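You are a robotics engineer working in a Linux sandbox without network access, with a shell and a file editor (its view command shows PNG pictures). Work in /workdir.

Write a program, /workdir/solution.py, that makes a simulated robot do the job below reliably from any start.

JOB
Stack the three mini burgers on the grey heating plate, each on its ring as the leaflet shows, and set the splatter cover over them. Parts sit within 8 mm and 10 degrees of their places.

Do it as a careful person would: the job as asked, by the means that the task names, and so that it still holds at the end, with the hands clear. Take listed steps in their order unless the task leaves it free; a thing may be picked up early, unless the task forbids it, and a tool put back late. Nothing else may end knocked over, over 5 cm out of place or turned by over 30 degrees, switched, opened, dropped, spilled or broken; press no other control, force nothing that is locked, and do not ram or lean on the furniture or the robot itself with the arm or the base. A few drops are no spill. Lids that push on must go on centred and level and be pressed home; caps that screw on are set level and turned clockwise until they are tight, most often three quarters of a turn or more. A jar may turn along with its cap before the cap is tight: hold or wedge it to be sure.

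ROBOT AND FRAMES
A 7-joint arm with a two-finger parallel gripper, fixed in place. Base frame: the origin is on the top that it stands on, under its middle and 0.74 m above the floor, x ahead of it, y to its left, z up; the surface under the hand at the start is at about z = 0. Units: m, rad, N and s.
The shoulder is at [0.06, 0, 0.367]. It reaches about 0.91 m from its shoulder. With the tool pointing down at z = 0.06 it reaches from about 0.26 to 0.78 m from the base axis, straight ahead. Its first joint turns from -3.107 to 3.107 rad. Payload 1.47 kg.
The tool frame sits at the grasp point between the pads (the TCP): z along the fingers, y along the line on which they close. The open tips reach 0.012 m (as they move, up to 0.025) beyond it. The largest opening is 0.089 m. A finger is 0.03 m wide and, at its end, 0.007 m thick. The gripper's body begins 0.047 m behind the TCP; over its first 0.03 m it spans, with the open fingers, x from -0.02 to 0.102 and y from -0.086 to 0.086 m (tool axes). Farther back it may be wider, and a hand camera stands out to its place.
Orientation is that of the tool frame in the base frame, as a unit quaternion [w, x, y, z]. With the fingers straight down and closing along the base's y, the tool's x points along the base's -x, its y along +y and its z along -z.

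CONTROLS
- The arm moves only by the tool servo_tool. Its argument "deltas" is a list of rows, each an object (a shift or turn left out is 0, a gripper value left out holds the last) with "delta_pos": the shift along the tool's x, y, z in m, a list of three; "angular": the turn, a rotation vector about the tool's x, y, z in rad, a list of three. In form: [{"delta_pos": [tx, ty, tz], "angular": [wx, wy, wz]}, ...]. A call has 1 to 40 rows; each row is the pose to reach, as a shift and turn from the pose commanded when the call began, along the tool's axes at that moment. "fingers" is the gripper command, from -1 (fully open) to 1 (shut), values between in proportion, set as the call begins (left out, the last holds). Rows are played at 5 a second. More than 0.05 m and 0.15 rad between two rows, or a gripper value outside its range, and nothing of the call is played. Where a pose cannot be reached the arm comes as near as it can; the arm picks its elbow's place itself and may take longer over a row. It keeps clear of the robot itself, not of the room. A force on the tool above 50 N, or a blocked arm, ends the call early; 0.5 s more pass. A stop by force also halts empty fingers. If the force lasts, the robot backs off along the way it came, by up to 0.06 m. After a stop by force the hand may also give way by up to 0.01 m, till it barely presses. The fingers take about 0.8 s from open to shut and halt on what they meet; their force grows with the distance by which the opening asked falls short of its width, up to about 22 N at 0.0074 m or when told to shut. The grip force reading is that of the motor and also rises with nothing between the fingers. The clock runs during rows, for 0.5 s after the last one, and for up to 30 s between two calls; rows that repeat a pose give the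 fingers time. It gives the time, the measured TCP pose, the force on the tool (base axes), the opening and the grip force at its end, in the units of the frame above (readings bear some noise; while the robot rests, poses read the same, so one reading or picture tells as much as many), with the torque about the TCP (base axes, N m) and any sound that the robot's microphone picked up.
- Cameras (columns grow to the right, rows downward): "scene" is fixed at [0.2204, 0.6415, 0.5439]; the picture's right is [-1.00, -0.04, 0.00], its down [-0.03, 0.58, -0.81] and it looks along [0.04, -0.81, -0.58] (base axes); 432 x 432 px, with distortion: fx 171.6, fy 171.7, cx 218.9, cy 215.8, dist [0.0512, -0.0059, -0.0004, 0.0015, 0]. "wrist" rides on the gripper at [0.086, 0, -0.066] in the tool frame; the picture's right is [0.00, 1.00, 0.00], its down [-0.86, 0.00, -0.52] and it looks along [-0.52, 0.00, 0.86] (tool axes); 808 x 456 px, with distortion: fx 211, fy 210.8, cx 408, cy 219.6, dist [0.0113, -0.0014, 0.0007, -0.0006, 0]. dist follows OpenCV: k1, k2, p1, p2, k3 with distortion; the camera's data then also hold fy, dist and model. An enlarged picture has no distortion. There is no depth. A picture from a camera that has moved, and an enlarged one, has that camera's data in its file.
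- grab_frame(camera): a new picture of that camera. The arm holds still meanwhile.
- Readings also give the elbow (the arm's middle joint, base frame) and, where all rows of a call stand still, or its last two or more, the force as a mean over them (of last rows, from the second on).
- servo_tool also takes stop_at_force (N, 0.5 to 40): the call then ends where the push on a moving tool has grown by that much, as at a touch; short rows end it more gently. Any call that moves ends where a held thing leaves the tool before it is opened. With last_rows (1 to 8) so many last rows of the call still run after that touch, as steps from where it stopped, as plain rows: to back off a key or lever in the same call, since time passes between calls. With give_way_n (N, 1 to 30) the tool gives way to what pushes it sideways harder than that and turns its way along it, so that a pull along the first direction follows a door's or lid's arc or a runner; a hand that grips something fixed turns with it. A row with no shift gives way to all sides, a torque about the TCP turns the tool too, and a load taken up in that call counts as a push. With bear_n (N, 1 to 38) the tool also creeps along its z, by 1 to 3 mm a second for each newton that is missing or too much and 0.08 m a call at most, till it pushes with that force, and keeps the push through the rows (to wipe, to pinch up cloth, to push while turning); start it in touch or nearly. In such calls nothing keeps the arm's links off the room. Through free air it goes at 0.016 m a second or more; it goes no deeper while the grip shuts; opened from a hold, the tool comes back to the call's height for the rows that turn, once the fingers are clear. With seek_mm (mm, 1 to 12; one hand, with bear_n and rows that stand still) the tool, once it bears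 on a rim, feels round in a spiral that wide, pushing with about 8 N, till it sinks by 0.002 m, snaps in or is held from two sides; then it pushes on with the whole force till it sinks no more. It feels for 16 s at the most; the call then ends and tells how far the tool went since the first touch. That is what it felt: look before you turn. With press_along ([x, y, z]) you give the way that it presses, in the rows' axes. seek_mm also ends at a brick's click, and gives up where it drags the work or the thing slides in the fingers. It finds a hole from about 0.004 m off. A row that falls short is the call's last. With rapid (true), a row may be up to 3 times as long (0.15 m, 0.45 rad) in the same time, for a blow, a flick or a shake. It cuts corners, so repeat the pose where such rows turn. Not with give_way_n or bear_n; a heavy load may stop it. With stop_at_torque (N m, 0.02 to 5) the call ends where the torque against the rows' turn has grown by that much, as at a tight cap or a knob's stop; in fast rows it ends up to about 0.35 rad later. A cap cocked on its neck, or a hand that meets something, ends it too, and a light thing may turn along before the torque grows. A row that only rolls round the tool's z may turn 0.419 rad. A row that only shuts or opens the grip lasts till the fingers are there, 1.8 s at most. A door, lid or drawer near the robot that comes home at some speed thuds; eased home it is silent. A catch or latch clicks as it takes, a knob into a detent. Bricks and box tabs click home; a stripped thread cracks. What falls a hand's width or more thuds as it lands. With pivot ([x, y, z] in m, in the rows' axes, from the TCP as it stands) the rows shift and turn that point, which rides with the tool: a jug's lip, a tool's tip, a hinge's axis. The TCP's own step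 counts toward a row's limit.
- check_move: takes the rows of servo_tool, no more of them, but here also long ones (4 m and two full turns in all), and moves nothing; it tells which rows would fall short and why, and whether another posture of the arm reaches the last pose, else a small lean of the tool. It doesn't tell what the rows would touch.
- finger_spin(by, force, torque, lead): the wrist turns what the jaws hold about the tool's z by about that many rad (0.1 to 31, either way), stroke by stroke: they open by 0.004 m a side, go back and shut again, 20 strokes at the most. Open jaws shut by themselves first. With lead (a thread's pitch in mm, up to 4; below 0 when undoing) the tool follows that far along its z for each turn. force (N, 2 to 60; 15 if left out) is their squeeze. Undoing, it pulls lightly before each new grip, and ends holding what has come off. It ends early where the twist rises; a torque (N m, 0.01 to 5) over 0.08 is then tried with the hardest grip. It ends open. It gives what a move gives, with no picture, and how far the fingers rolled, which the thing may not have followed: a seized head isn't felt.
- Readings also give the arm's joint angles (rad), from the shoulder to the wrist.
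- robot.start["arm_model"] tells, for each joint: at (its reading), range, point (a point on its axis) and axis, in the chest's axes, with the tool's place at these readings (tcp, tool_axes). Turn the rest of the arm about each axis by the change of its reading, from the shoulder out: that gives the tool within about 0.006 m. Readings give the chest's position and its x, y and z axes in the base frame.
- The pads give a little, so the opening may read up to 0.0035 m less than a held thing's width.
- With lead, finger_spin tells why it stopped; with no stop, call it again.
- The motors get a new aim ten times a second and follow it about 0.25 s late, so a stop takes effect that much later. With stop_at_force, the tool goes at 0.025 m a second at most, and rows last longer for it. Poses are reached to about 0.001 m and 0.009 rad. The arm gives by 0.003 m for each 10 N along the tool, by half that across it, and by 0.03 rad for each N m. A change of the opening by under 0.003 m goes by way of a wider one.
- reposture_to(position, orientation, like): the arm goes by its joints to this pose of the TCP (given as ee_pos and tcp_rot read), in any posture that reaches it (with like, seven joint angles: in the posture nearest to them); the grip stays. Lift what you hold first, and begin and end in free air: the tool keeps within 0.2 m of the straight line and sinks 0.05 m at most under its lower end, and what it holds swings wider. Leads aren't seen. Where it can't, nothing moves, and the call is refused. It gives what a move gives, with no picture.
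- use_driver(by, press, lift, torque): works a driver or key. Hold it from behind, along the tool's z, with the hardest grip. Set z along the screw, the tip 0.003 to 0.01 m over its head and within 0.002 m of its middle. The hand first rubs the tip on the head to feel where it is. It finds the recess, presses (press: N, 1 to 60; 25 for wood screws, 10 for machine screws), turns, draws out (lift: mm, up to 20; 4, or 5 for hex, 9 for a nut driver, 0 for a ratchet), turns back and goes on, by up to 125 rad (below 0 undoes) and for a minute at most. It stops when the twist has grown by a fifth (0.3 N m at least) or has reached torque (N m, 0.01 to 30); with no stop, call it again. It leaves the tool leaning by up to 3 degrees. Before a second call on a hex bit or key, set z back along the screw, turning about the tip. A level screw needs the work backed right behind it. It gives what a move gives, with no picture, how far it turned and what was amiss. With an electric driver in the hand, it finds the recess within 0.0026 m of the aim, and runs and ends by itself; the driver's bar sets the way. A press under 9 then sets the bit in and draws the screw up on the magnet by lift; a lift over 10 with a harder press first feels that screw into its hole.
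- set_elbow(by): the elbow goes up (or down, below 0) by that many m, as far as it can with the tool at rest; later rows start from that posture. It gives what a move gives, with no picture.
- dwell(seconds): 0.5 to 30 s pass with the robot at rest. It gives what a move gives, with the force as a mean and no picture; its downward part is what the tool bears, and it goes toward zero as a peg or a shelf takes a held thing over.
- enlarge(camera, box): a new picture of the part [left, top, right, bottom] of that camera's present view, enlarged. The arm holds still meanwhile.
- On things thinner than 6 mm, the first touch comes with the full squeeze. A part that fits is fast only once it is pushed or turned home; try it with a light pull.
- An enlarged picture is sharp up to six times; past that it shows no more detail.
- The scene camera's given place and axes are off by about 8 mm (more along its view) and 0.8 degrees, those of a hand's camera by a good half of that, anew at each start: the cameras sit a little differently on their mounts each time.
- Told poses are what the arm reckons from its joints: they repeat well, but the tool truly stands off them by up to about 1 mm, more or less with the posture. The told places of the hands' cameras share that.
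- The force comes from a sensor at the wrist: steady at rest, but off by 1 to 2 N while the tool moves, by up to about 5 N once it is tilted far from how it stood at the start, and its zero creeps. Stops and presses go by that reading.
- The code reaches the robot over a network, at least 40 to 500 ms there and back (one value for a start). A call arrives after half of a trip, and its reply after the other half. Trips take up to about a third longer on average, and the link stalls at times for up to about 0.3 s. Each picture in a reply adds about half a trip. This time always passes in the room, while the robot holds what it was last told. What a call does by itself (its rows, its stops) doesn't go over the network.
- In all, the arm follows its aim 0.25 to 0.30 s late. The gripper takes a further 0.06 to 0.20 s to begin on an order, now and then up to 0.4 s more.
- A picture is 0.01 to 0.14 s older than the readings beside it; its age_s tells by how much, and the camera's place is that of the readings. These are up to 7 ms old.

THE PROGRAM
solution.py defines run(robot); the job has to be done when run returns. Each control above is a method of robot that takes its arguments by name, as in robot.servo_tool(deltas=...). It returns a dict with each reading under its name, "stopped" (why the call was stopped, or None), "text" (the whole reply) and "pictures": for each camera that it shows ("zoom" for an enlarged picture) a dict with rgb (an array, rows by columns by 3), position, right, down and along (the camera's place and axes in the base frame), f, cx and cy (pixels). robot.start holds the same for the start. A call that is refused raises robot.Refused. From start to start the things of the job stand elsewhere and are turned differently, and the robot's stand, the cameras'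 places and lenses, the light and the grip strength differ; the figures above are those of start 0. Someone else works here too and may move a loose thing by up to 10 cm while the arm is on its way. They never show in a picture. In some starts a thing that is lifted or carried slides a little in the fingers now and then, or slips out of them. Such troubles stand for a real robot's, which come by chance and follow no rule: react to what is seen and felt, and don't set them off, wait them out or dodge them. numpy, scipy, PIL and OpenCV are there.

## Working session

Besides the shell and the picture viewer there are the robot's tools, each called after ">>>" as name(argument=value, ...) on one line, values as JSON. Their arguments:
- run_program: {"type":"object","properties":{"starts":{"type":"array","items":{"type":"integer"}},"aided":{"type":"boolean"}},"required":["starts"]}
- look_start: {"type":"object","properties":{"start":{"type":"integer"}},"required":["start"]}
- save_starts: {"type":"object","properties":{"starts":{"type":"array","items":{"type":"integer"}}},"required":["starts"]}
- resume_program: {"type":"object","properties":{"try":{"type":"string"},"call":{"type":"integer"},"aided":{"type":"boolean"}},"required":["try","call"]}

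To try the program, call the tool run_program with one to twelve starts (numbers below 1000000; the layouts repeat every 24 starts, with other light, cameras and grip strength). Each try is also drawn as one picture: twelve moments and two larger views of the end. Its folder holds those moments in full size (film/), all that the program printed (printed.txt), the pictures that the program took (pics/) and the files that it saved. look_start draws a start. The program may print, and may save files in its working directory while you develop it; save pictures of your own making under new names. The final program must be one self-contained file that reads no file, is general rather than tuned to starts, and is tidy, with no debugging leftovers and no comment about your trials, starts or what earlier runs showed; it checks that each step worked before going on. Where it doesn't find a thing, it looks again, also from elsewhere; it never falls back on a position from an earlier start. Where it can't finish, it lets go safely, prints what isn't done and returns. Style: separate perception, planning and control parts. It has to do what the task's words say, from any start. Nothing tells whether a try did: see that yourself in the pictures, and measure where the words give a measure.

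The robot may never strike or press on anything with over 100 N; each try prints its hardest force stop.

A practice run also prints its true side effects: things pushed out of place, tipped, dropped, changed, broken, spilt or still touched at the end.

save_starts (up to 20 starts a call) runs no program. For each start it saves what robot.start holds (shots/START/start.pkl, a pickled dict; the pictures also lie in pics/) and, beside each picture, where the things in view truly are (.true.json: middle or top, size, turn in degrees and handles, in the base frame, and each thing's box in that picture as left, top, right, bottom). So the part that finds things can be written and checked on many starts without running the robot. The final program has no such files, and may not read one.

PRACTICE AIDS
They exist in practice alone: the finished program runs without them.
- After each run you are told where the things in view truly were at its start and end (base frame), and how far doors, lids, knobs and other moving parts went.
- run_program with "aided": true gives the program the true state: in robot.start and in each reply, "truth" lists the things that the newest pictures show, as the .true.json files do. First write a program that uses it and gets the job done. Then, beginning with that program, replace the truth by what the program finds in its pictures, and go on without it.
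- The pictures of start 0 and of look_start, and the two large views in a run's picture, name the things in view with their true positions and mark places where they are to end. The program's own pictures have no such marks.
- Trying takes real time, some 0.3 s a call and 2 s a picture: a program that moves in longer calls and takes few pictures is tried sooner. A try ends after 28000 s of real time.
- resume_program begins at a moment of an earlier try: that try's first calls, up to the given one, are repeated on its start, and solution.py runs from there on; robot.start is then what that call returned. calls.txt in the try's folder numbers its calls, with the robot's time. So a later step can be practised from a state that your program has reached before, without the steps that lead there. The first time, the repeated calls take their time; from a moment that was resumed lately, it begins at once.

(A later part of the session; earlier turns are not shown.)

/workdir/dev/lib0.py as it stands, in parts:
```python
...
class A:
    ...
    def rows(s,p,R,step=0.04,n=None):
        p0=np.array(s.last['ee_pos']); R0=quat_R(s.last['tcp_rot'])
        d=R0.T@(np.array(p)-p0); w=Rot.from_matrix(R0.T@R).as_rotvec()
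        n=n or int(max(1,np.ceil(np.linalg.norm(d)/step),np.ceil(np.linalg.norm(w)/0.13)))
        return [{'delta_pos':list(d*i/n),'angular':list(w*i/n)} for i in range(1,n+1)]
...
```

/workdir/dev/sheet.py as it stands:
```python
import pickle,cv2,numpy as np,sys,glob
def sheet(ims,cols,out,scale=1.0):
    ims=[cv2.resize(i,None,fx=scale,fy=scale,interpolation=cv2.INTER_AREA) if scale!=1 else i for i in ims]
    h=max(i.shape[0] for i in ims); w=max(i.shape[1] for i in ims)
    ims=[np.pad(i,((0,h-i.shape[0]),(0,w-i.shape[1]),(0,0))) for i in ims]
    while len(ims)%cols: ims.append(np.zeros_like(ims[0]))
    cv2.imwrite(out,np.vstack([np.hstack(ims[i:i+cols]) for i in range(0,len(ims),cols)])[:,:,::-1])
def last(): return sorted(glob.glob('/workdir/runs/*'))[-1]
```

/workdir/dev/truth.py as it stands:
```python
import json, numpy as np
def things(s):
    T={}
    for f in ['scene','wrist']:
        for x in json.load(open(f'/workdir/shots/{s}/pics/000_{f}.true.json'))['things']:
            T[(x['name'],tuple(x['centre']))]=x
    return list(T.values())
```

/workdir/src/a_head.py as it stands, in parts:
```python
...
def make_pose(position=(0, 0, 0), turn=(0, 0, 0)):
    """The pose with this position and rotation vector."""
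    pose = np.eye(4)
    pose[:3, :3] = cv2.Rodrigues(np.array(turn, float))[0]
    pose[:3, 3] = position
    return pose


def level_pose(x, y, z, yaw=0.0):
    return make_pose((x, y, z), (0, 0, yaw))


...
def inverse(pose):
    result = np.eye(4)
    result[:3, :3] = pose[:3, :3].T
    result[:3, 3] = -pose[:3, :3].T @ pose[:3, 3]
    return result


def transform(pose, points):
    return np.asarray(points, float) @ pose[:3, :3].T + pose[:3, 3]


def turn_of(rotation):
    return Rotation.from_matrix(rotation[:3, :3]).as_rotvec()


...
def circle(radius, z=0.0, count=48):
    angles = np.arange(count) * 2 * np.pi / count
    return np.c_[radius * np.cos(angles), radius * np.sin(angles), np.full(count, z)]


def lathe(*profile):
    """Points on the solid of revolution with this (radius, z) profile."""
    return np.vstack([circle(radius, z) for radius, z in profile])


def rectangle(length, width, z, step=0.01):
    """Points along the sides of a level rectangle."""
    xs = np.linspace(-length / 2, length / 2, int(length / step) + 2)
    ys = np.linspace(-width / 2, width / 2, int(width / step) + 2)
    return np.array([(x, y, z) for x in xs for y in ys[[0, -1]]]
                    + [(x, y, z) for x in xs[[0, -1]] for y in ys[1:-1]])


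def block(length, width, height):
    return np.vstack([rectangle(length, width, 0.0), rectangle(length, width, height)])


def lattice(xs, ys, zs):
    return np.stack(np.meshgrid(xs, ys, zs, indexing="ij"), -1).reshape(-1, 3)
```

View /workdir/start0/pics/000_scene.png

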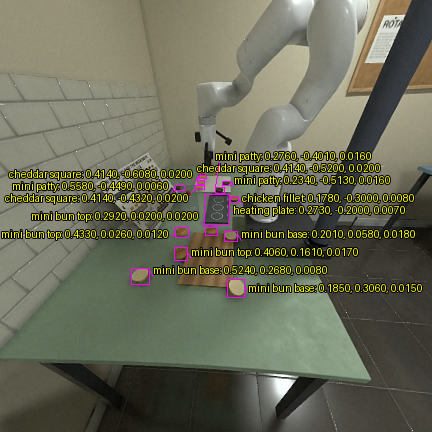

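```bash
cd /workdir; cat > /tmp/v.py <<'E'
import sys; sys.path.insert(0,'dev')
from geo import *
L=pickle.load(open('runs/009_start20/log.pkl','rb'))
print([p['tag'] for p in L])
sheet([p['rgb'] for p in L[:10]],2,'dev/a.png',0.9)
print(L[0].keys())
s=pickle.load(open('shots/20/start.pkl','rb')); print(s.keys()); print(s['arm_model'])
from truth import *
for t in things(20): print(t)
E
python /tmp/v.py
```

```text
['survey', 'survey', 'survey', 'survey', 'survey', 'calib', 'calib', 'calib', 'calib', 'near mini bun top', 'nearz mini bun top', 'near mini bun base', 'nearz mini bun base', 'near onion ring', 'nearz onion ring', 'near cheddar square', 'nearz cheddar square']
dict_keys(['position', 'right', 'down', 'along', 'f', 'cx', 'cy', 'fy', 'dist', 'model', 'age_s', 'rgb', 'tag', 'truth', 'ee', 'rot', 'q', 'width'])
dict_keys(['stopped', 'text', 'time_s', 'ee_pos', 'tcp_rot', 'wrist_force', 'torque', 'width', 'grip_force', 'joint angles', 'elbow', 'chest position', 'chest axes', 'pictures', 'arm_model'])
{'at': [1.20463, 0.16563, 0.11624, 2.01778, -0.02339, 0.95888, -1.80938], 'range': [[-3.05433, 3.05433], [-2.02458, 2.05949], [-3.05433, 3.05433], [-0.05236, 3.15905], [-3.05433, 3.05433], [-1.65806, 3.10669], [-3.05433, 3.05433]], 'point': [[0.06, 0.0, 0.0], [0.06, 0.0, 0.0], [0.0773, 0.0451, 0.289], [0.09, 0.0953, 0.2804], [0.1685, 0.4106, 0.1473], [0.1685, 0.4106, 0.1473], [0.1864, 0.4845, 0.0503]], 'axis': [[0.0, 0.0, 1.0], [-0.9337, 0.3581, 0.0], [0.0591, 0.154, 0.9863], [-0.9683, 0.2489, 0.0191], [0.1932, 0.7957, -0.574], [-0.9718, 0.2359, -0.0001], [0.0002, 0.0004, -1.0]], 'slides': [False, False, False, False, False, False, False], 'tcp': [0.1864, 0.4846, -0.0995], 'tool_axes': [[-1.0, -0.0005, -0.0002], [-0.0005, 1.0, 0.0004], [0.0002, 0.0004, -1.0]]}
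{'name': 'heating plate', 'centre': [0.285, 0.257, 0.007], 'size': [0.3, 0.124, 0.013], 'yaw': -91.0, 'tilt': 0, 'foot_top_z': [0.0, 0.013], 'box': [174, 176, 370, 244]}
{'name': 'mini bun base', 'centre': [0.294, 0.349, 0.014], 'size': [0.056, 0.056, 0.016], 'yaw': 51.0, 'tilt': 0, 'foot_top_z': [0.006, 0.022], 'box': [316, 205, 350, 235]}
{'name': 'mini patty', 'centre': [0.203, -0.137, 0.016], 'size': [0.056, 0.056, 0.012], 'yaw': 105.0, 'tilt': 0, 'foot_top_z': [0.01, 0.022], 'box': [-20, 148, 31, 186]}
{'name': 'cheddar square', 'centre': [0.414, -0.158, 0.02], 'size': [0.05, 0.05, 0.004], 'yaw': -90.0, 'tilt': 0, 'foot_top_z': [0.018, 0.022], 'box': [68, 261, 114, 281]}
{'name': 'tomato slice', 'centre': [0.293, -0.063, 0.015], 'size': [0.053, 0.053, 0.009], 'yaw': 62.0, 'tilt': 0, 'foot_top_z': [0.01, 0.019], 'box': [75, 205, 118, 232]}
{'name': 'mini bun top', 'centre': [0.238, 0.603, 0.022], 'size': [0.056, 0.056, 0.024], 'yaw': 53.0, 'tilt': 0, 'foot_top_z': [0.01, 0.034], 'box': [464, 173, 501, 207]}
{'name': 'mini bun base', 'centre': [0.223, 0.461, 0.018], 'size': [0.056, 0.056, 0.016], 'yaw': -95.0, 'tilt': 0, 'foot_top_z': [0.01, 0.026], 'box': [377, 165, 413, 200]}
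{'name': 'mini patty', 'centre': [0.123, -0.225, 0.006], 'size': [0.056, 0.056, 0.012], 'yaw': -74.0, 'tilt': 0, 'foot_top_z': [0.0, 0.012]}
{'name': 'cheddar square', 'centre': [0.414, -0.07, 0.02], 'size': [0.05, 0.05, 0.004], 'yaw': -90.0, 'tilt': 0, 'foot_top_z': [0.018, 0.022], 'box': [114, 261, 157, 281]}
{'name': 'mini patty', 'centre': [0.243, 0.05, 0.016], 'size': [0.056, 0.056, 0.012], 'yaw': -22.0, 'tilt': 0, 'foot_top_z': [0.01, 0.022], 'box': [119, 175, 166, 209]}
{'name': 'mini bun top', 'centre': [0.46, 0.544, 0.012], 'size': [0.056, 0.056, 0.024], 'yaw': 92.0, 'tilt': 0, 'foot_top_z': [0.0, 0.024], 'box': [424, 271, 449, 293]}
{'name': 'mini bun base', 'centre': [0.257, 0.782, 0.008], 'size': [0.056, 0.056, 0.016], 'yaw': -148.0, 'tilt': 0, 'foot_top_z': [0.0, 0.016], 'box': [565, 183, 606, 216]}
{'name': 'chicken fillet', 'centre': [0.13, 0.273, 0.008], 'size': [0.055, 0.055, 0.015], 'yaw': 153.0, 'tilt': 0, 'foot_top_z': [0.0, 0.015], 'box': [235, 94, 282, 138]}
{'name': 'onion ring', 'centre': [0.332, -0.186, 0.016], 'size': [0.054, 0.054, 0.012], 'yaw': 39.0, 'tilt': 0, 'foot_top_z': [0.01, 0.022], 'box': [21, 224, 65, 250]}
{'name': 'cheddar square', 'centre': [0.414, 0.018, 0.02], 'size': [0.05, 0.05, 0.004], 'yaw': -90.0, 'tilt': 0, 'foot_top_z': [0.018, 0.022], 'box': [159, 261, 199, 280]}
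{'name': 'mini bun top', 'centre': [0.538, 0.649, 0.012], 'size': [0.056, 0.056, 0.024], 'yaw': -164.0, 'tilt': 0, 'foot_top_z': [0.0, 0.024], 'box': [465, 295, 490, 315]}
```

View /workdir/dev/a.png

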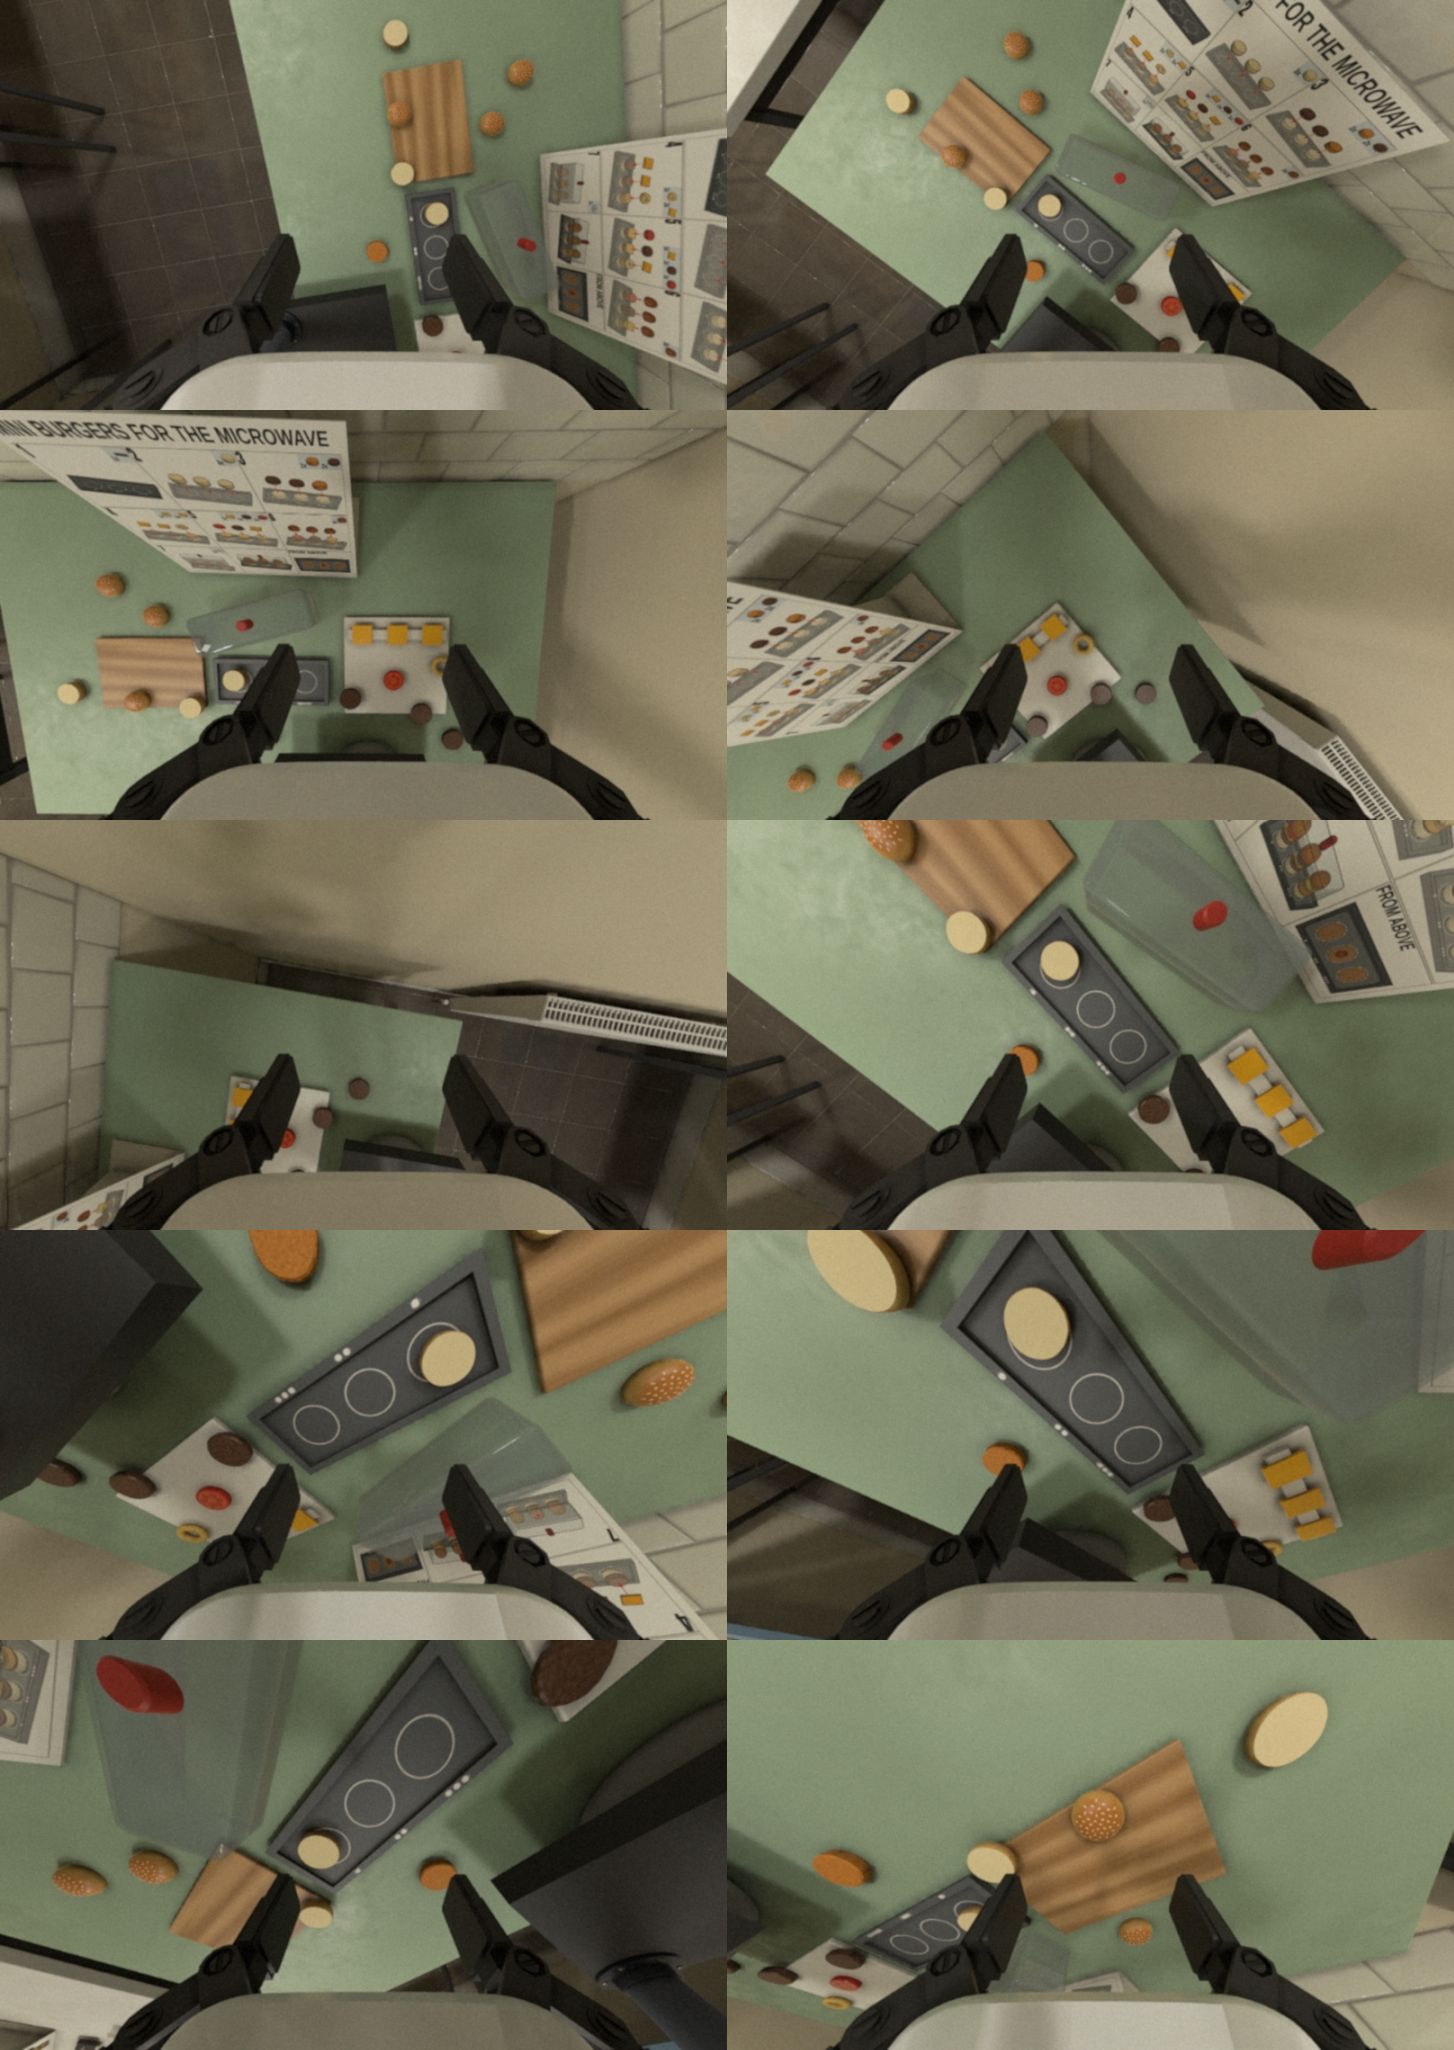

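```bash
cd /workdir; cat > /tmp/v.py <<'E'
import sys; sys.path.insert(0,'dev')
from geo import *
import glob
ims=[]
for d in sorted(glob.glob('runs/009*/log.pkl')):
    L=pickle.load(open(d,'rb'))
    for p in L:
        if p['tag'].startswith('nearz'): ims.append(p['rgb'][40:420,200:610])
print(len(ims))
sheet(ims,6,'dev/a.png',0.62)
L=pickle.load(open('runs/008_start0/log.pkl','rb')); print([(i,p['tag']) for i,p in enumerate(L)])
L=pickle.load(open('runs/006_start0/log.pkl','rb')); print([(i,p['tag']) for i,p in enumerate(L)])
E
python /tmp/v.py; head -40 runs/009_start20/calls.txt | cut -c1-150
```

```text
19
[(0, 'survey'), (1, 'survey'), (2, 'survey'), (3, 'survey'), (4, 'survey'), (5, 'hover'), (6, 'around'), (7, 'held'), (8, 'hover'), (9, 'around'), (10, 'held'), (11, 'hover'), (12, 'around'), (13, 'held'), (14, 'hover'), (15, 'around'), (16, 'held'), (17, 'hover'), (18, 'around'), (19, 'held'), (20, 'hover'), (21, 'around'), (22, 'held'), (23, 'hover'), (24, 'around'), (25, 'held'), (26, 'ped'), (27, 'ped'), (28, 'ped'), (29, 'leaf')]
[(0, 'survey'), (1, 'survey'), (2, 'survey'), (3, 'pedestal'), (4, 'top'), (5, 'topz'), (6, 'base'), (7, 'basez'), (8, 'top'), (9, 'topz'), (10, 'cover'), (11, 'coverz'), (12, 'cover'), (13, 'coverz'), (14, 'cover'), (15, 'coverz'), (16, 'cover'), (17, 'coverz'), (18, 'plate'), (19, 'plate'), (20, 'platez'), (21, 'chicken'), (22, 'chickenz'), (23, 'patty'), (24, 'pattyz'), (25, 'cheese'), (26, 'cheesez'), (27, 'onion'), (28, 'onionz'), (29, 'tomato'), (30, 'tomatoz')]
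1 2.9 s reposture_to
2 4.2 s reposture_to
3 4.3 s grab_frame
4 6.8 s reposture_to
5 7.0 s grab_frame
6 8.8 s reposture_to
7 9.0 s grab_frame
8 11.6 s reposture_to
9 11.8 s grab_frame
10 13.5 s reposture_to
11 13.7 s grab_frame
12 16.8 s reposture_to
13 18.9 s reposture_to
14 19.1 s grab_frame
15 22.0 s reposture_to
16 22.2 s grab_frame
17 25.1 s reposture_to
18 25.2 s grab_frame
19 28.1 s reposture_to
20 28.3 s grab_frame
21 31.2 s reposture_to
22 33.6 s reposture_to
23 33.8 s grab_frame
24 36.6 s reposture_to
25 36.7 s enlarge
26 39.3 s reposture_to
27 41.6 s reposture_to
28 41.8 s grab_frame
29 44.6 s reposture_to
30 44.8 s enlarge
31 47.5 s reposture_to
32 49.9 s reposture_to
33 50.1 s grab_frame
34 52.9 s reposture_to
35 53.0 s enlarge
36 54.6 s reposture_to
37 56.9 s reposture_to
38 57.1 s grab_frame
39 59.9 s reposture_to
40 60.1 s enlarge
```

View /workdir/dev/a.png

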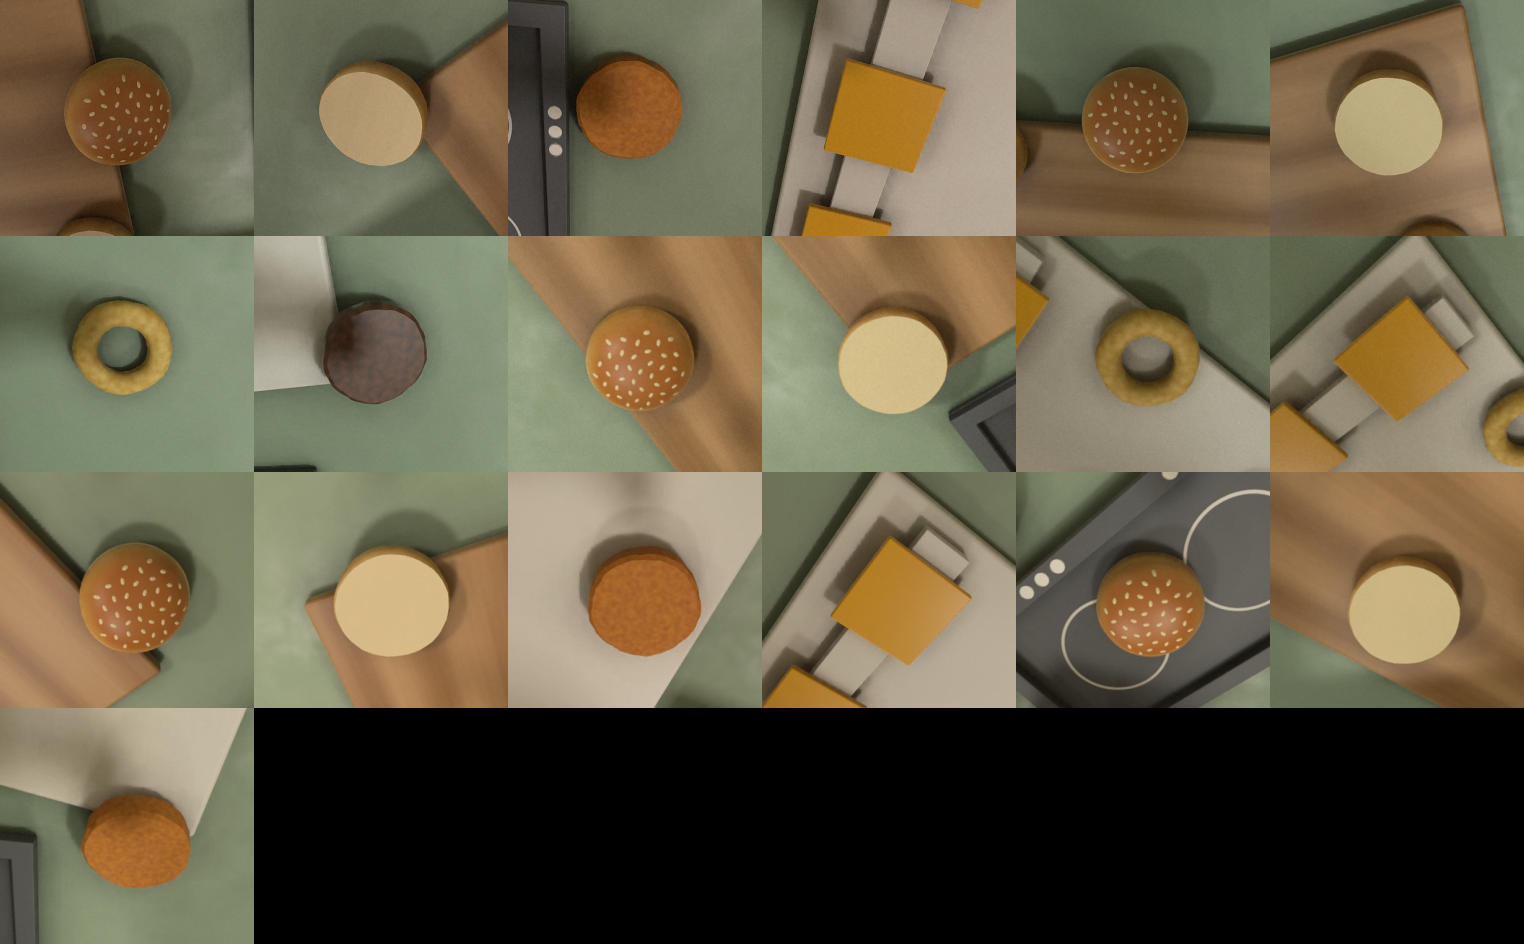

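```bash
cd /workdir; cat > /tmp/v.py <<'E'
import sys; sys.path.insert(0,'dev')
from geo import *
L=pickle.load(open('runs/008_start0/log.pkl','rb'))
ims=[]
for i in (7,10,13,16,19,22,25,6):
    print(i,L[i]['width'],L[i]['ee'],L[i]['f'])
    ims.append(L[i]['rgb'][140:456,190:630])
sheet(ims,4,'dev/a.png',0.9)
E
python /tmp/v.py
```

```text
7 0.054 [0.5239, 0.2679, 0.0632] 211.0
10 0.0544 [0.4332, 0.0261, 0.0637] 211.0
13 0.0529 [0.1773, -0.2982, 0.0459] 211.0
16 0.0548 [0.2348, -0.5125, 0.0729] 211.0
19 0.0492 [0.4137, -0.5203, 0.0788] 211.0
22 0.0533 [0.2336, -0.5131, 0.0732] 211.0
25 0.0485 [0.4135, -0.4312, 0.0785] 211.0
6 0.0699 [0.5247, 0.268, 0.0236] 211.0
```

View /workdir/dev/a.png

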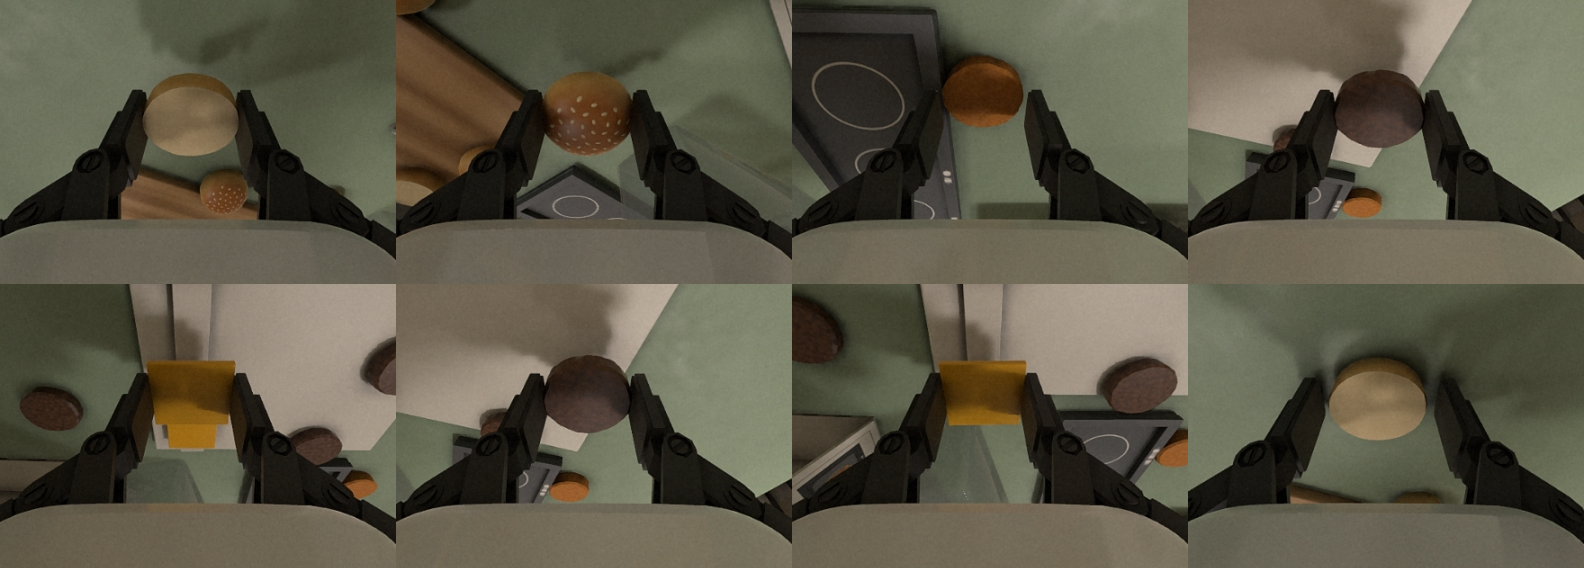

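```bash
cd /workdir; ls runs/009_start20 runs/009_start20/pics | head -30; df -h . | tail -1; cat > src/b_job.py <<'E'


# =============================================================================
# The job's things
# =============================================================================

@dataclass(frozen=True, eq=False)
class Kind:
    """A sort of thing, as the camera sees it and as the hand meets it."""
    name: str
    width: float
    height: float
    boxes: tuple              # its body: (x, y, z, length, width, height, corner radius) each
    colours: tuple = ()       # the shades inside its outline
    outline: np.ndarray = None
    berth: float = 0.003      # how far the hand keeps from its sides
    square: bool = False


@dataclass(eq=False)
class Thing:
    kind: Kind
    pose: np.ndarray

    def distance(self, points):
        """Signed distances of points from the body, which its berth makes wider."""
        local = transform(inverse(self.pose), points)
        result = np.full(local.shape[:-1], np.inf)
        for x, y, z, length, width, height, corner in self.kind.boxes:
            aside = plan_distance(local[..., :2] - (x, y), length, width, corner) - self.kind.berth
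            above = np.abs(local[..., 2] - z - height / 2) - height / 2
            outside = np.hypot(np.maximum(aside, 0), np.maximum(above, 0))
            result = np.minimum(result, outside + np.minimum(np.maximum(aside, above), 0))
        return result

    def heights(self, points):
        """The height of its top under each point, 0 where a point lies beside it."""
        local = transform(inverse(self.pose), points)[..., :2]
        return np.max([np.where(plan_distance(local - (x, y), length, width, corner) < 0,
                                self.pose[2, 3] + z + height, 0.0)
                       for x, y, z, length, width, height, corner in self.kind.boxes], axis=0)


def round_part(name, colours, height, *profile):
    radius = max(radius for radius, _ in profile)
    box = (0, 0, 0, 2 * radius, 2 * radius, height, radius)
    return Kind(name, 2 * radius, height, (box,), colours, lathe(*profile))


# The outline of a bun base is that of its pale cut face.
BASE = round_part("bun base", ("crumb",), 0.016, (0.028, 0.016))
TOP = round_part("bun top", ("crust",), 0.024, (0.027, 0), (0.028, 0.003), (0.0275, 0.008),
                 (0.025, 0.013), (0.021, 0.0175), (0.015, 0.0212), (0.007, 0.0235))
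PATTY = round_part("patty", ("beef",), 0.012, (0.027, 0), (0.028, 0.006), (0.027, 0.012))
CHICKEN = round_part("chicken fillet", ("breading",), 0.015,
                     (0.0265, 0), (0.0275, 0.0075), (0.0265, 0.015))
ONION = round_part("onion ring", ("batter",), 0.012, (0.022, 0), (0.0255, 0.002), (0.027, 0.006),
                   (0.0255, 0.010), (0.022, 0.012))
TOMATO = round_part("tomato slice", ("tomato",), 0.009, (0.0265, 0), (0.0265, 0.009))
CHEDDAR = Kind("cheddar square", 0.05, 0.004, ((0, 0, 0, 0.05, 0.05, 0.004, 0),), ("cheese",),
               block(0.05, 0.05, 0.004), square=True)

# The leaflet's burgers from the bottom up, for the rings with one, two and three dots.
RECIPES = ((BASE, PATTY, CHEDDAR, TOMATO, TOP),
           (BASE, PATTY, CHEDDAR, PATTY, TOP),
           (BASE, CHICKEN, ONION, CHEDDAR, TOP))
PARTS = (BASE, TOP, PATTY, CHICKEN, ONION, TOMATO, CHEDDAR)

RING_PLACES = (-0.086, 0.0, 0.086)
RING_RADIUS = 0.030
PLATE_FLOOR = 0.006
DOT_PITCH, DOT_SIDE = 0.0111, 0.056
PLATE = Kind("heating plate", 0.124, 0.013,
             ((0, 0, 0, 0.3, 0.124, PLATE_FLOOR, 0),
              (0, 0.056, 0, 0.3, 0.012, 0.013, 0), (0, -0.056, 0, 0.3, 0.012, 0.013, 0),
              (0.1445, 0, 0, 0.011, 0.124, 0.013, 0), (-0.1445, 0, 0, 0.011, 0.124, 0.013, 0)),
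             ("grey",), block(0.3, 0.124, 0.013), berth=0.002)

KNOB_FOOT = 0.080
KNOB = round_part("knob", ("red",), 0.022, (0.012, 0), (0.012, 0.022))
COVER = Kind("splatter cover", KNOB.width, KNOB_FOOT + KNOB.height,
             ((0, 0, 0, 0.272, 0.094, KNOB_FOOT, 0.014),
              (0, 0, KNOB_FOOT, KNOB.width, KNOB.width, KNOB.height, KNOB.width / 2)),
             ("veiled table",),
             np.vstack([rounded_rectangle(0.272, 0.094, 0.014, 0.0),
                        rounded_rectangle(0.272, 0.094, 0.014, 0.072),
                        rounded_rectangle(0.256, 0.078, 0.006, KNOB_FOOT)]), berth=0.005)

BUN_BOARD = Kind("bun board", 0.19, 0.01, ((0, 0, 0, 0.27, 0.19, 0.01, 0),), ("wood",),
                 block(0.27, 0.19, 0.01), berth=0.002)
RAIL_PLACE = 0.086
FILLING_BOARD = Kind("filling board", 0.26, 0.01,
                     ((0, 0, 0, 0.27, 0.26, 0.01, 0), (0, RAIL_PLACE, 0.01, 0.26, 0.026, 0.008, 0)),
                     ("white",), block(0.27, 0.26, 0.01), berth=0.002)

# The leaflet stands like a tent. Its frame lies in the middle of its front foot, y to the back.
LEAFLET = Kind("leaflet", 0.42, 0.265,
               tuple((0, 0.096, z, 0.42, 0.193 * (1 - z / 0.265), 0.04, 0)
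                     for z in np.arange(7) * 0.04),
               ("white",), lattice((-0.21, 0.21), (0, 0.193), (0,)), berth=0.018)

# The robot's stand and the mast on it, in the base frame.
STAND = Kind("stand", 0.35, 0.1, ((-0.04, 0.045, 0, 0.35, 0.35, 0.105, 0),
                                  (-0.08, 0.15, 0, 0.1, 0.1, 1.0, 0.05)), berth=0.003)

# The hand: how far the fingertips reach beyond the TCP at each opening.
WIDEST_OPENING = 0.089
TIP_REACH = ((0.0, 0.0245), (0.0215, 0.025), (0.0355, 0.0242), (0.0488, 0.0228), (0.0581, 0.0212),
             (0.0707, 0.0181), (0.0799, 0.0154), (WIDEST_OPENING, 0.0122))
FINGER_WIDTH = 0.03
PALM = -0.047


def tip_reach(opening):
    return float(np.interp(opening, *zip(*TIP_REACH)))


def finger_sections(opening):
    """A finger from tip to root as (z, inner y, outer y) in the tool frame."""
    tip, inner = tip_reach(opening), opening / 2
    return ((tip, inner, inner + 0.007), (tip - 0.025, inner, inner + 0.013),
            (tip - 0.034, inner, inner + 0.025), (PALM, 0.015, min(0.086, inner + 0.045)))
E
python - <<'E'
s=open('/workdir/src/a_head.py').read()
s=s.replace('''def block(''','''def rounded_rectangle(length, width, corner, z):
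    arcs = circle(corner, z, 24)
    return arcs + np.sign(arcs + 1e-9) * (length / 2 - corner, width / 2 - corner, 0)


def plan_distance(points, length, width, corner=0.0):
    """Signed distances of (x, y) points from a rectangle with rounded corners."""
    over = np.abs(points) - (length / 2 - corner, width / 2 - corner)
    return np.linalg.norm(np.maximum(over, 0), axis=-1) + np.minimum(over.max(-1), 0) - corner


def block(''')
s=s.replace('''def rectangle(length, width, z, step=0.01):
    """Points along the sides of a level rectangle."""
    xs = np.linspace(-length / 2, length / 2, int(length / step) + 2)
    ys = np.linspace(-width / 2, width / 2, int(width / step) + 2)
    return np.array([(x, y, z) for x in xs for y in ys[[0, -1]]]
                    + [(x, y, z) for x in xs[[0, -1]] for y in ys[1:-1]])
''','''def rectangle(length, width, z, step=0.01):
    """Points along the sides of a level rectangle."""
    xs = np.linspace(-length / 2, length / 2, int(length / step) + 2)
    ys = np.linspace(-width / 2, width / 2, int(width / step) + 2)
    return np.vstack([lattice(xs, ys[[0, -1]], [z]), lattice(xs[[0, -1]], ys[1:-1], [z])])
''')
open('/workdir/src/a_head.py','w').write(s)
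E
cat > /tmp/v.py <<'E'
import sys,pickle,json,glob; sys.path.insert(0,'dev')
import numpy as np
for d in sorted(glob.glob('runs/009*/log.pkl'))+['runs/006_start0/log.pkl','runs/008_start0/log.pkl']:
    L=pickle.load(open(d,'rb')); T={}
    for p in L:
        for t in p['truth'] or []:
            if t['size'][0]>0.1 or 'ched' in t['name']: T[(t['name'],tuple(t['centre']))]=t
    print(d); 
    for k,t in sorted(T.items()): print('  ',t['name'],t['centre'],t['size'],t['yaw'])
E
python /tmp/v.py | head -60
```

```text
runs/009_start20:
calls.txt
film
film.png
log.pkl
pics
printed.txt
solution.py

runs/009_start20/pics:
000_scene.json
000_scene.png
000_wrist.json
000_wrist.png
003_wrist.json
003_wrist.png
006_wrist.json
006_wrist.png
008_wrist.json
008_wrist.png
010_wrist.json
010_wrist.png
013_wrist.json
013_wrist.png
017_wrist.json
017_wrist.png
019_wrist.json
019_wrist.png
022_wrist.json
022_wrist.png
/dev/vda        252G  1.7G   80G   3% /
runs/009_start0/log.pkl
   bun board [0.286, 0.165, 0.005] [0.27, 0.19, 0.01] -92.0
   cheddar square [0.414, -0.608, 0.02] [0.05, 0.05, 0.004] -90.0
   cheddar square [0.414, -0.52, 0.02] [0.05, 0.05, 0.004] -90.0
   cheddar square [0.414, -0.432, 0.02] [0.05, 0.05, 0.004] -90.0
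   fillings board [0.328, -0.52, 0.009] [0.27, 0.26, 0.018] -90.0
   heating plate [0.273, -0.2, 0.007] [0.3, 0.124, 0.013] -90.0
   leaflet [0.643, -0.142, 0.133] [0.42, 0.193, 0.265] -94.0
   splatter cover [0.439, -0.21, 0.051] [0.272, 0.094, 0.102] -76.0
runs/009_start10/log.pkl
   cheddar square [0.42, -0.505, 0.02] [0.05, 0.05, 0.004] -86.0
   cheddar square [0.426, -0.592, 0.02] [0.05, 0.05, 0.004] -86.0
   cheddar square [0.432, -0.68, 0.02] [0.05, 0.05, 0.004] -86.0
   heating plate [0.292, -0.255, 0.007] [0.3, 0.124, 0.013] -90.0
runs/009_start20/log.pkl
   cheddar square [0.414, -0.158, 0.02] [0.05, 0.05, 0.004] -90.0
   cheddar square [0.414, -0.07, 0.02] [0.05, 0.05, 0.004] -90.0
   cheddar square [0.414, 0.018, 0.02] [0.05, 0.05, 0.004] -90.0
   heating plate [0.285, 0.257, 0.007] [0.3, 0.124, 0.013] -91.0
runs/009_start22/log.pkl
   cheddar square [0.414, -0.258, 0.02] [0.05, 0.05, 0.004] -90.0
   cheddar square [0.414, -0.17, 0.02] [0.05, 0.05, 0.004] -90.0
   cheddar square [0.414, -0.082, 0.02] [0.05, 0.05, 0.004] -90.0
   heating plate [0.288, 0.156, 0.007] [0.3, 0.124, 0.013] -85.0
runs/009_start7/log.pkl
   cheddar square [0.563, 0.023, 0.02] [0.05, 0.05, 0.004] -45.0
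   cheddar square [0.625, -0.039, 0.02] [0.05, 0.05, 0.004] -45.0
   cheddar square [0.687, -0.102, 0.02] [0.05, 0.05, 0.004] -45.0
   heating plate [0.328, 0.113, 0.007] [0.3, 0.124, 0.013] 146.0
runs/006_start0/log.pkl
   bun board [0.286, 0.165, 0.005] [0.27, 0.19, 0.01] -92.0
   cheddar square [0.414, -0.608, 0.02] [0.05, 0.05, 0.004] -90.0
   cheddar square [0.414, -0.52, 0.02] [0.05, 0.05, 0.004] -90.0
   cheddar square [0.414, -0.432, 0.02] [0.05, 0.05, 0.004] -90.0
   fillings board [0.328, -0.52, 0.009] [0.27, 0.26, 0.018] -90.0
   heating plate [0.273, -0.2, 0.007] [0.3, 0.124, 0.013] -90.0
   leaflet [0.643, -0.142, 0.133] [0.42, 0.193, 0.265] -94.0
   splatter cover [0.439, -0.21, 0.051] [0.272, 0.094, 0.102] -76.0
runs/008_start0/log.pkl
   bun board [0.286, 0.165, 0.005] [0.27, 0.19, 0.01] -92.0
   cheddar square [0.413, -0.519, 0.02] [0.05, 0.05, 0.004] -90.0
   cheddar square [0.413, -0.431, 0.059] [0.05, 0.05, 0.004] -90.0
   cheddar square [0.414, -0.608, 0.02] [0.05, 0.05, 0.004] -90.0
   cheddar square [0.414, -0.52, 0.02] [0.05, 0.05, 0.004] -90.0
   cheddar square [0.414, -0.52, 0.059] [0.05, 0.05, 0.004] -89.0
   cheddar square [0.414, -0.432, 0.02] [0.05, 0.05, 0.004] -90.0
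   fillings board [0.328, -0.52, 0.009] [0.27, 0.26, 0.018] -90.0
   heating plate [0.268, -0.204, 0.006] [0.3, 0.124, 0.013] -90.0
   heating plate [0.268, -0.204, 0.007] [0.3, 0.124, 0.013] -90.0
   heating plate [0.269, -0.205, 0.007] [0.3, 0.124, 0.013] -90.0
   heating plate [0.273, -0.2, 0.007] [0.3, 0.124, 0.013] -90.0
   leaflet [0.643, -0.142, 0.133] [0.42, 0.193, 0.265] -94.0
   splatter cover [0.439, -0.21, 0.051] [0.272, 0.094, 0.102] -76.0
```

```bash
cd /workdir; cat > src/c_view.py <<'E'


# =============================================================================
# Perception: colours and views
# =============================================================================

# A tone is (log red/green, log green/blue, log green), each less that of the table's green.
# A row holds a mean tone, its three spreads, and how the two hues drift with the brightness.
SHADES = (
    ("table", 0.00, 0.00, 0.00, 0.02, 0.03, 0.25, 0.00, -0.10),
)
SHADE_NAMES = np.array([row[0] for row in SHADES])
SHADE_DATA = np.array([row[1:] for row in SHADES], np.float32)


def raw_tones(rgb):
    red, green, blue = np.moveaxis(np.log(rgb + 4), -1, 0)
    return np.stack([red - green, green - blue, green], -1)


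def shade_odds(tones):
    """How likely each row of SHADES is for each tone."""
    offset = tones[..., None, :] - SHADE_DATA[:, :3]
    offset[..., :2] -= offset[..., 2:] * SHADE_DATA[:, 6:]
    spread = SHADE_DATA[:, 3:6]
    odds = (1 + ((offset / spread) ** 2).sum(-1) / 6) ** -4.5 / spread.prod(-1)
    return odds / (odds.sum(-1, keepdims=True) + 0.02)


def share_of(odds, colours):
    return odds[..., np.isin(SHADE_NAMES, colours)].sum(-1)


class Camera:
    """What is learnt about the hand camera: its true mount and its picture of the table's green."""

    def __init__(self):
        self.mount = np.eye(4)
        self.table_tone = np.zeros(3, np.float32)

    def balance(self, views):
        tones = raw_tones(np.vstack([view.rgb[::4, ::4].reshape(-1, 3) for view in views]))
        green = (tones[:, 0] - 0.45 * tones[:, 1] < -0.085) & (tones[:, 2] > 3.7)
        if green.sum() < 500:
            raise Trouble("the table does not show in the pictures")
        self.table_tone = np.median(tones[green], axis=0)


class View:
    """One picture of the hand camera, undistorted, with the hand's state at that moment."""

    def __init__(self, camera, picture, tool, opening):
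        self.camera, self.tool, self.opening = camera, tool, opening
        self.focus = np.array([picture["f"], picture.get("fy", picture["f"])])
        self.middle = np.array([picture["cx"], picture["cy"]]) - 0.5
        axes = np.c_[picture["right"], picture["down"], picture["along"]]
        self.told = make_pose(picture["position"], turn_of(axes))
        lens = np.r_[np.c_[np.diag(self.focus), self.middle], [(0, 0, 1)]]
        rgb = cv2.undistort(np.asarray(picture["rgb"], np.float32), lens,
                            np.array(picture.get("dist", [0.0] * 5), float))
        self.rgb = cv2.GaussianBlur(rgb, (0, 0), 0.7)

    @property
    def pose(self):
        return self.told @ self.camera.mount

    def project(self, points):
        """The pixels of points and their depths. What lies behind the camera lands far outside."""
        local = transform(inverse(self.pose), points)
        depth = np.maximum(local[..., 2], 1e-3)
        return local[..., :2] / depth[..., None] * self.focus + self.middle, depth

    def colours_at(self, pixels):
        return sample(self.rgb, pixels)

    def tones_of(self, colours):
        return raw_tones(colours) - self.camera.table_tone

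    def shows(self, pixels, fingers=True, screens=()):
        """Which pixels lie in the picture and are hidden neither by the hand nor by the screens."""
        hidden = [transform(self.tool, lattice((0.0, 0.039), (-0.07, 0.07), (PALM, PALM - 0.02)))]
        if fingers:
            hidden += [transform(self.tool, piece) for piece in finger_pieces(self.opening)]
        mask = np.ones(self.rgb.shape[:2], np.float32)
        for points in hidden + list(screens):
            corners = np.clip(self.project(points)[0], -1e4, 1e4).astype(np.int32)
            cv2.fillConvexPoly(mask, cv2.convexHull(corners), 0)
        return sample(cv2.erode(mask, np.ones((7, 7)), borderValue=0), pixels) > 0.99


def sample(image, pixels):
    """The image's values at these pixels, which come as a table of rows."""
    return cv2.remap(image, np.clip(pixels, -9, 9999).astype(np.float32), None, cv2.INTER_LINEAR)


def finger_pieces(opening):
    """The corners of the fingers' convex pieces in the tool frame."""
    sections = finger_sections(opening)
    return [np.vstack([lattice((-0.016, 0.016), (side * inner, side * outer), [z])
                       for z, inner, outer in pair])
            for side in (-1, 1) for pair in zip(sections, sections[1:])]
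E
python - <<'E'
s=open('/workdir/src/a_head.py').read()
if 'class Trouble' not in s:
    s=s.replace('''

# =============================================================================
# Geometry''','''

class Trouble(Exception):
    """A step did not work."""


# =============================================================================
# Geometry''',1)
open('/workdir/src/a_head.py','w').write(s)
E
cat > dev/load.py <<'E'
"""exec all of src/*.py into one namespace; helpers for logs"""
import sys,glob,pickle,json,os,time
sys.path.insert(0,'/workdir/dev')
for _f in sorted(glob.glob('/workdir/src/*.py')): exec(compile(open(_f).read(),_f,'exec'))
from sheet import sheet
np.set_printoptions(precision=4,suppress=True,linewidth=170)
def qpose(p,q):
    T=np.eye(4); T[:3,:3]=Rotation.from_quat([q[1],q[2],q[3],q[0]]).as_matrix(); T[:3,3]=p; return T
NAMES={'mini bun base':BASE,'mini bun top':TOP,'mini patty':PATTY,'chicken fillet':CHICKEN,'onion ring':ONION,'tomato slice':TOMATO,'cheddar square':CHEDDAR,'heating plate':PLATE,'splatter cover':COVER,'bun board':BUN_BOARD,'fillings board':FILLING_BOARD,'leaflet':LEAFLET}
def true_thing(t):
    k=NAMES.get(t['name'])
    if k is None: return None
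    c=t['centre']; z=c[2]-k.height/2 if k in PARTS else (0 if c[2]-t['size'][2]/2<0.002 else c[2]-t['size'][2]/2)
    if k in PARTS and t['tilt']==0:
        for s in (0,.006,.01,.018): 
            if abs(z-s)<.0008: z=s
    T=level_pose(c[0],c[1],z,np.radians(t['yaw']))
    if k is LEAFLET: T=T@make_pose((0,-0.096,0))
    th=Thing(k,T); th.tilt=t['tilt']; th.centre=np.array(c); return th
def old_log(d):
    for p,m,ref in pickle.load(open('/workdir/dev/ds.pkl','rb')):
        if d in p:
            L=pickle.load(open('/workdir/'+p,'rb')); cam=Camera(); cam.mount=make_pose(m[:3],m[3:]); V=[]
            for q in L:
                v=View(cam,q,qpose(q['ee'],q['rot']),q['width']); v.tag=q['tag']; v.truth=[x for x in map(true_thing,q['truth'] or []) if x]; V.append(v)
            cam.balance([v for v in V if v.tag=='survey']); return V
OLD=['009_start0/','009_start7/','009_start10/','009_start20/','009_start22/','006_start0/','008_start0/']
def u8(v,gain=1.0): return np.clip(v.rgb*gain,0,255).astype(np.uint8)
def crop(v,centre,half=0.045,size=260,draw=(),dots=(),gain=1.2):
    c,d=v.project(np.array([centre])); c=c[0]; h=half*v.focus[0]/d[0]; s=size/2/h
    im=cv2.warpAffine(u8(v,gain),np.array([[s,0,size/2-s*c[0]],[0,s,size/2-s*c[1]]]),(size,size),flags=cv2.INTER_CUBIC)
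    for P,col in draw:
        uv=((v.project(P)[0]-c)*s+size/2); cv2.polylines(im,[cv2.convexHull(np.clip(uv*8,-1e6,1e6).astype(np.int32))],True,col,1,cv2.LINE_AA,3)
    for uv,col in dots:
        for p in (uv-c)*s+size/2: cv2.circle(im,(int(p[0]),int(p[1])),1,col,-1)
    return im
E
cat > /tmp/v.py <<'E'
exec(open('/workdir/dev/load.py').read())
ims=[]; cand={}
for d in OLD:
    for v in old_log(d):
        for t in v.truth:
            if t.kind in PARTS and t.tilt==0:
                px,dp=v.project(t.centre[None]); w=v.pose[:3,3]-t.centre; ang=np.arctan2(np.hypot(*w[:2]),w[2])
                res=v.focus[0]/np.linalg.norm(w)
                if v.shows(v.project(transform(t.pose,circle(0.034,0.01)))[0][None]).all() and ang>0.4:
                    cand.setdefault(t.kind.name,[]).append((res*np.sin(ang)**2,crop(v,t.centre,0.042,250,[(transform(t.pose,t.kind.outline),(0,255,255))])))
for k,l in cand.items():
    l.sort(key=lambda x:-x[0]); ims+=[x[1] for x in l[:(6 if 'top' in k else 3)]]
sheet(ims,6,'dev/a.png')
V=old_log('008'); o=[]
for i in (0,7):
    v=V[i]; g=np.stack(np.meshgrid(np.arange(808),np.arange(456)),-1); im=u8(v,1.5); im[~v.shows(g),0]=150; o.append(im)
sheet(o,2,'dev/b.png')
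E
python /tmp/v.py
```

```text
(no output)
```

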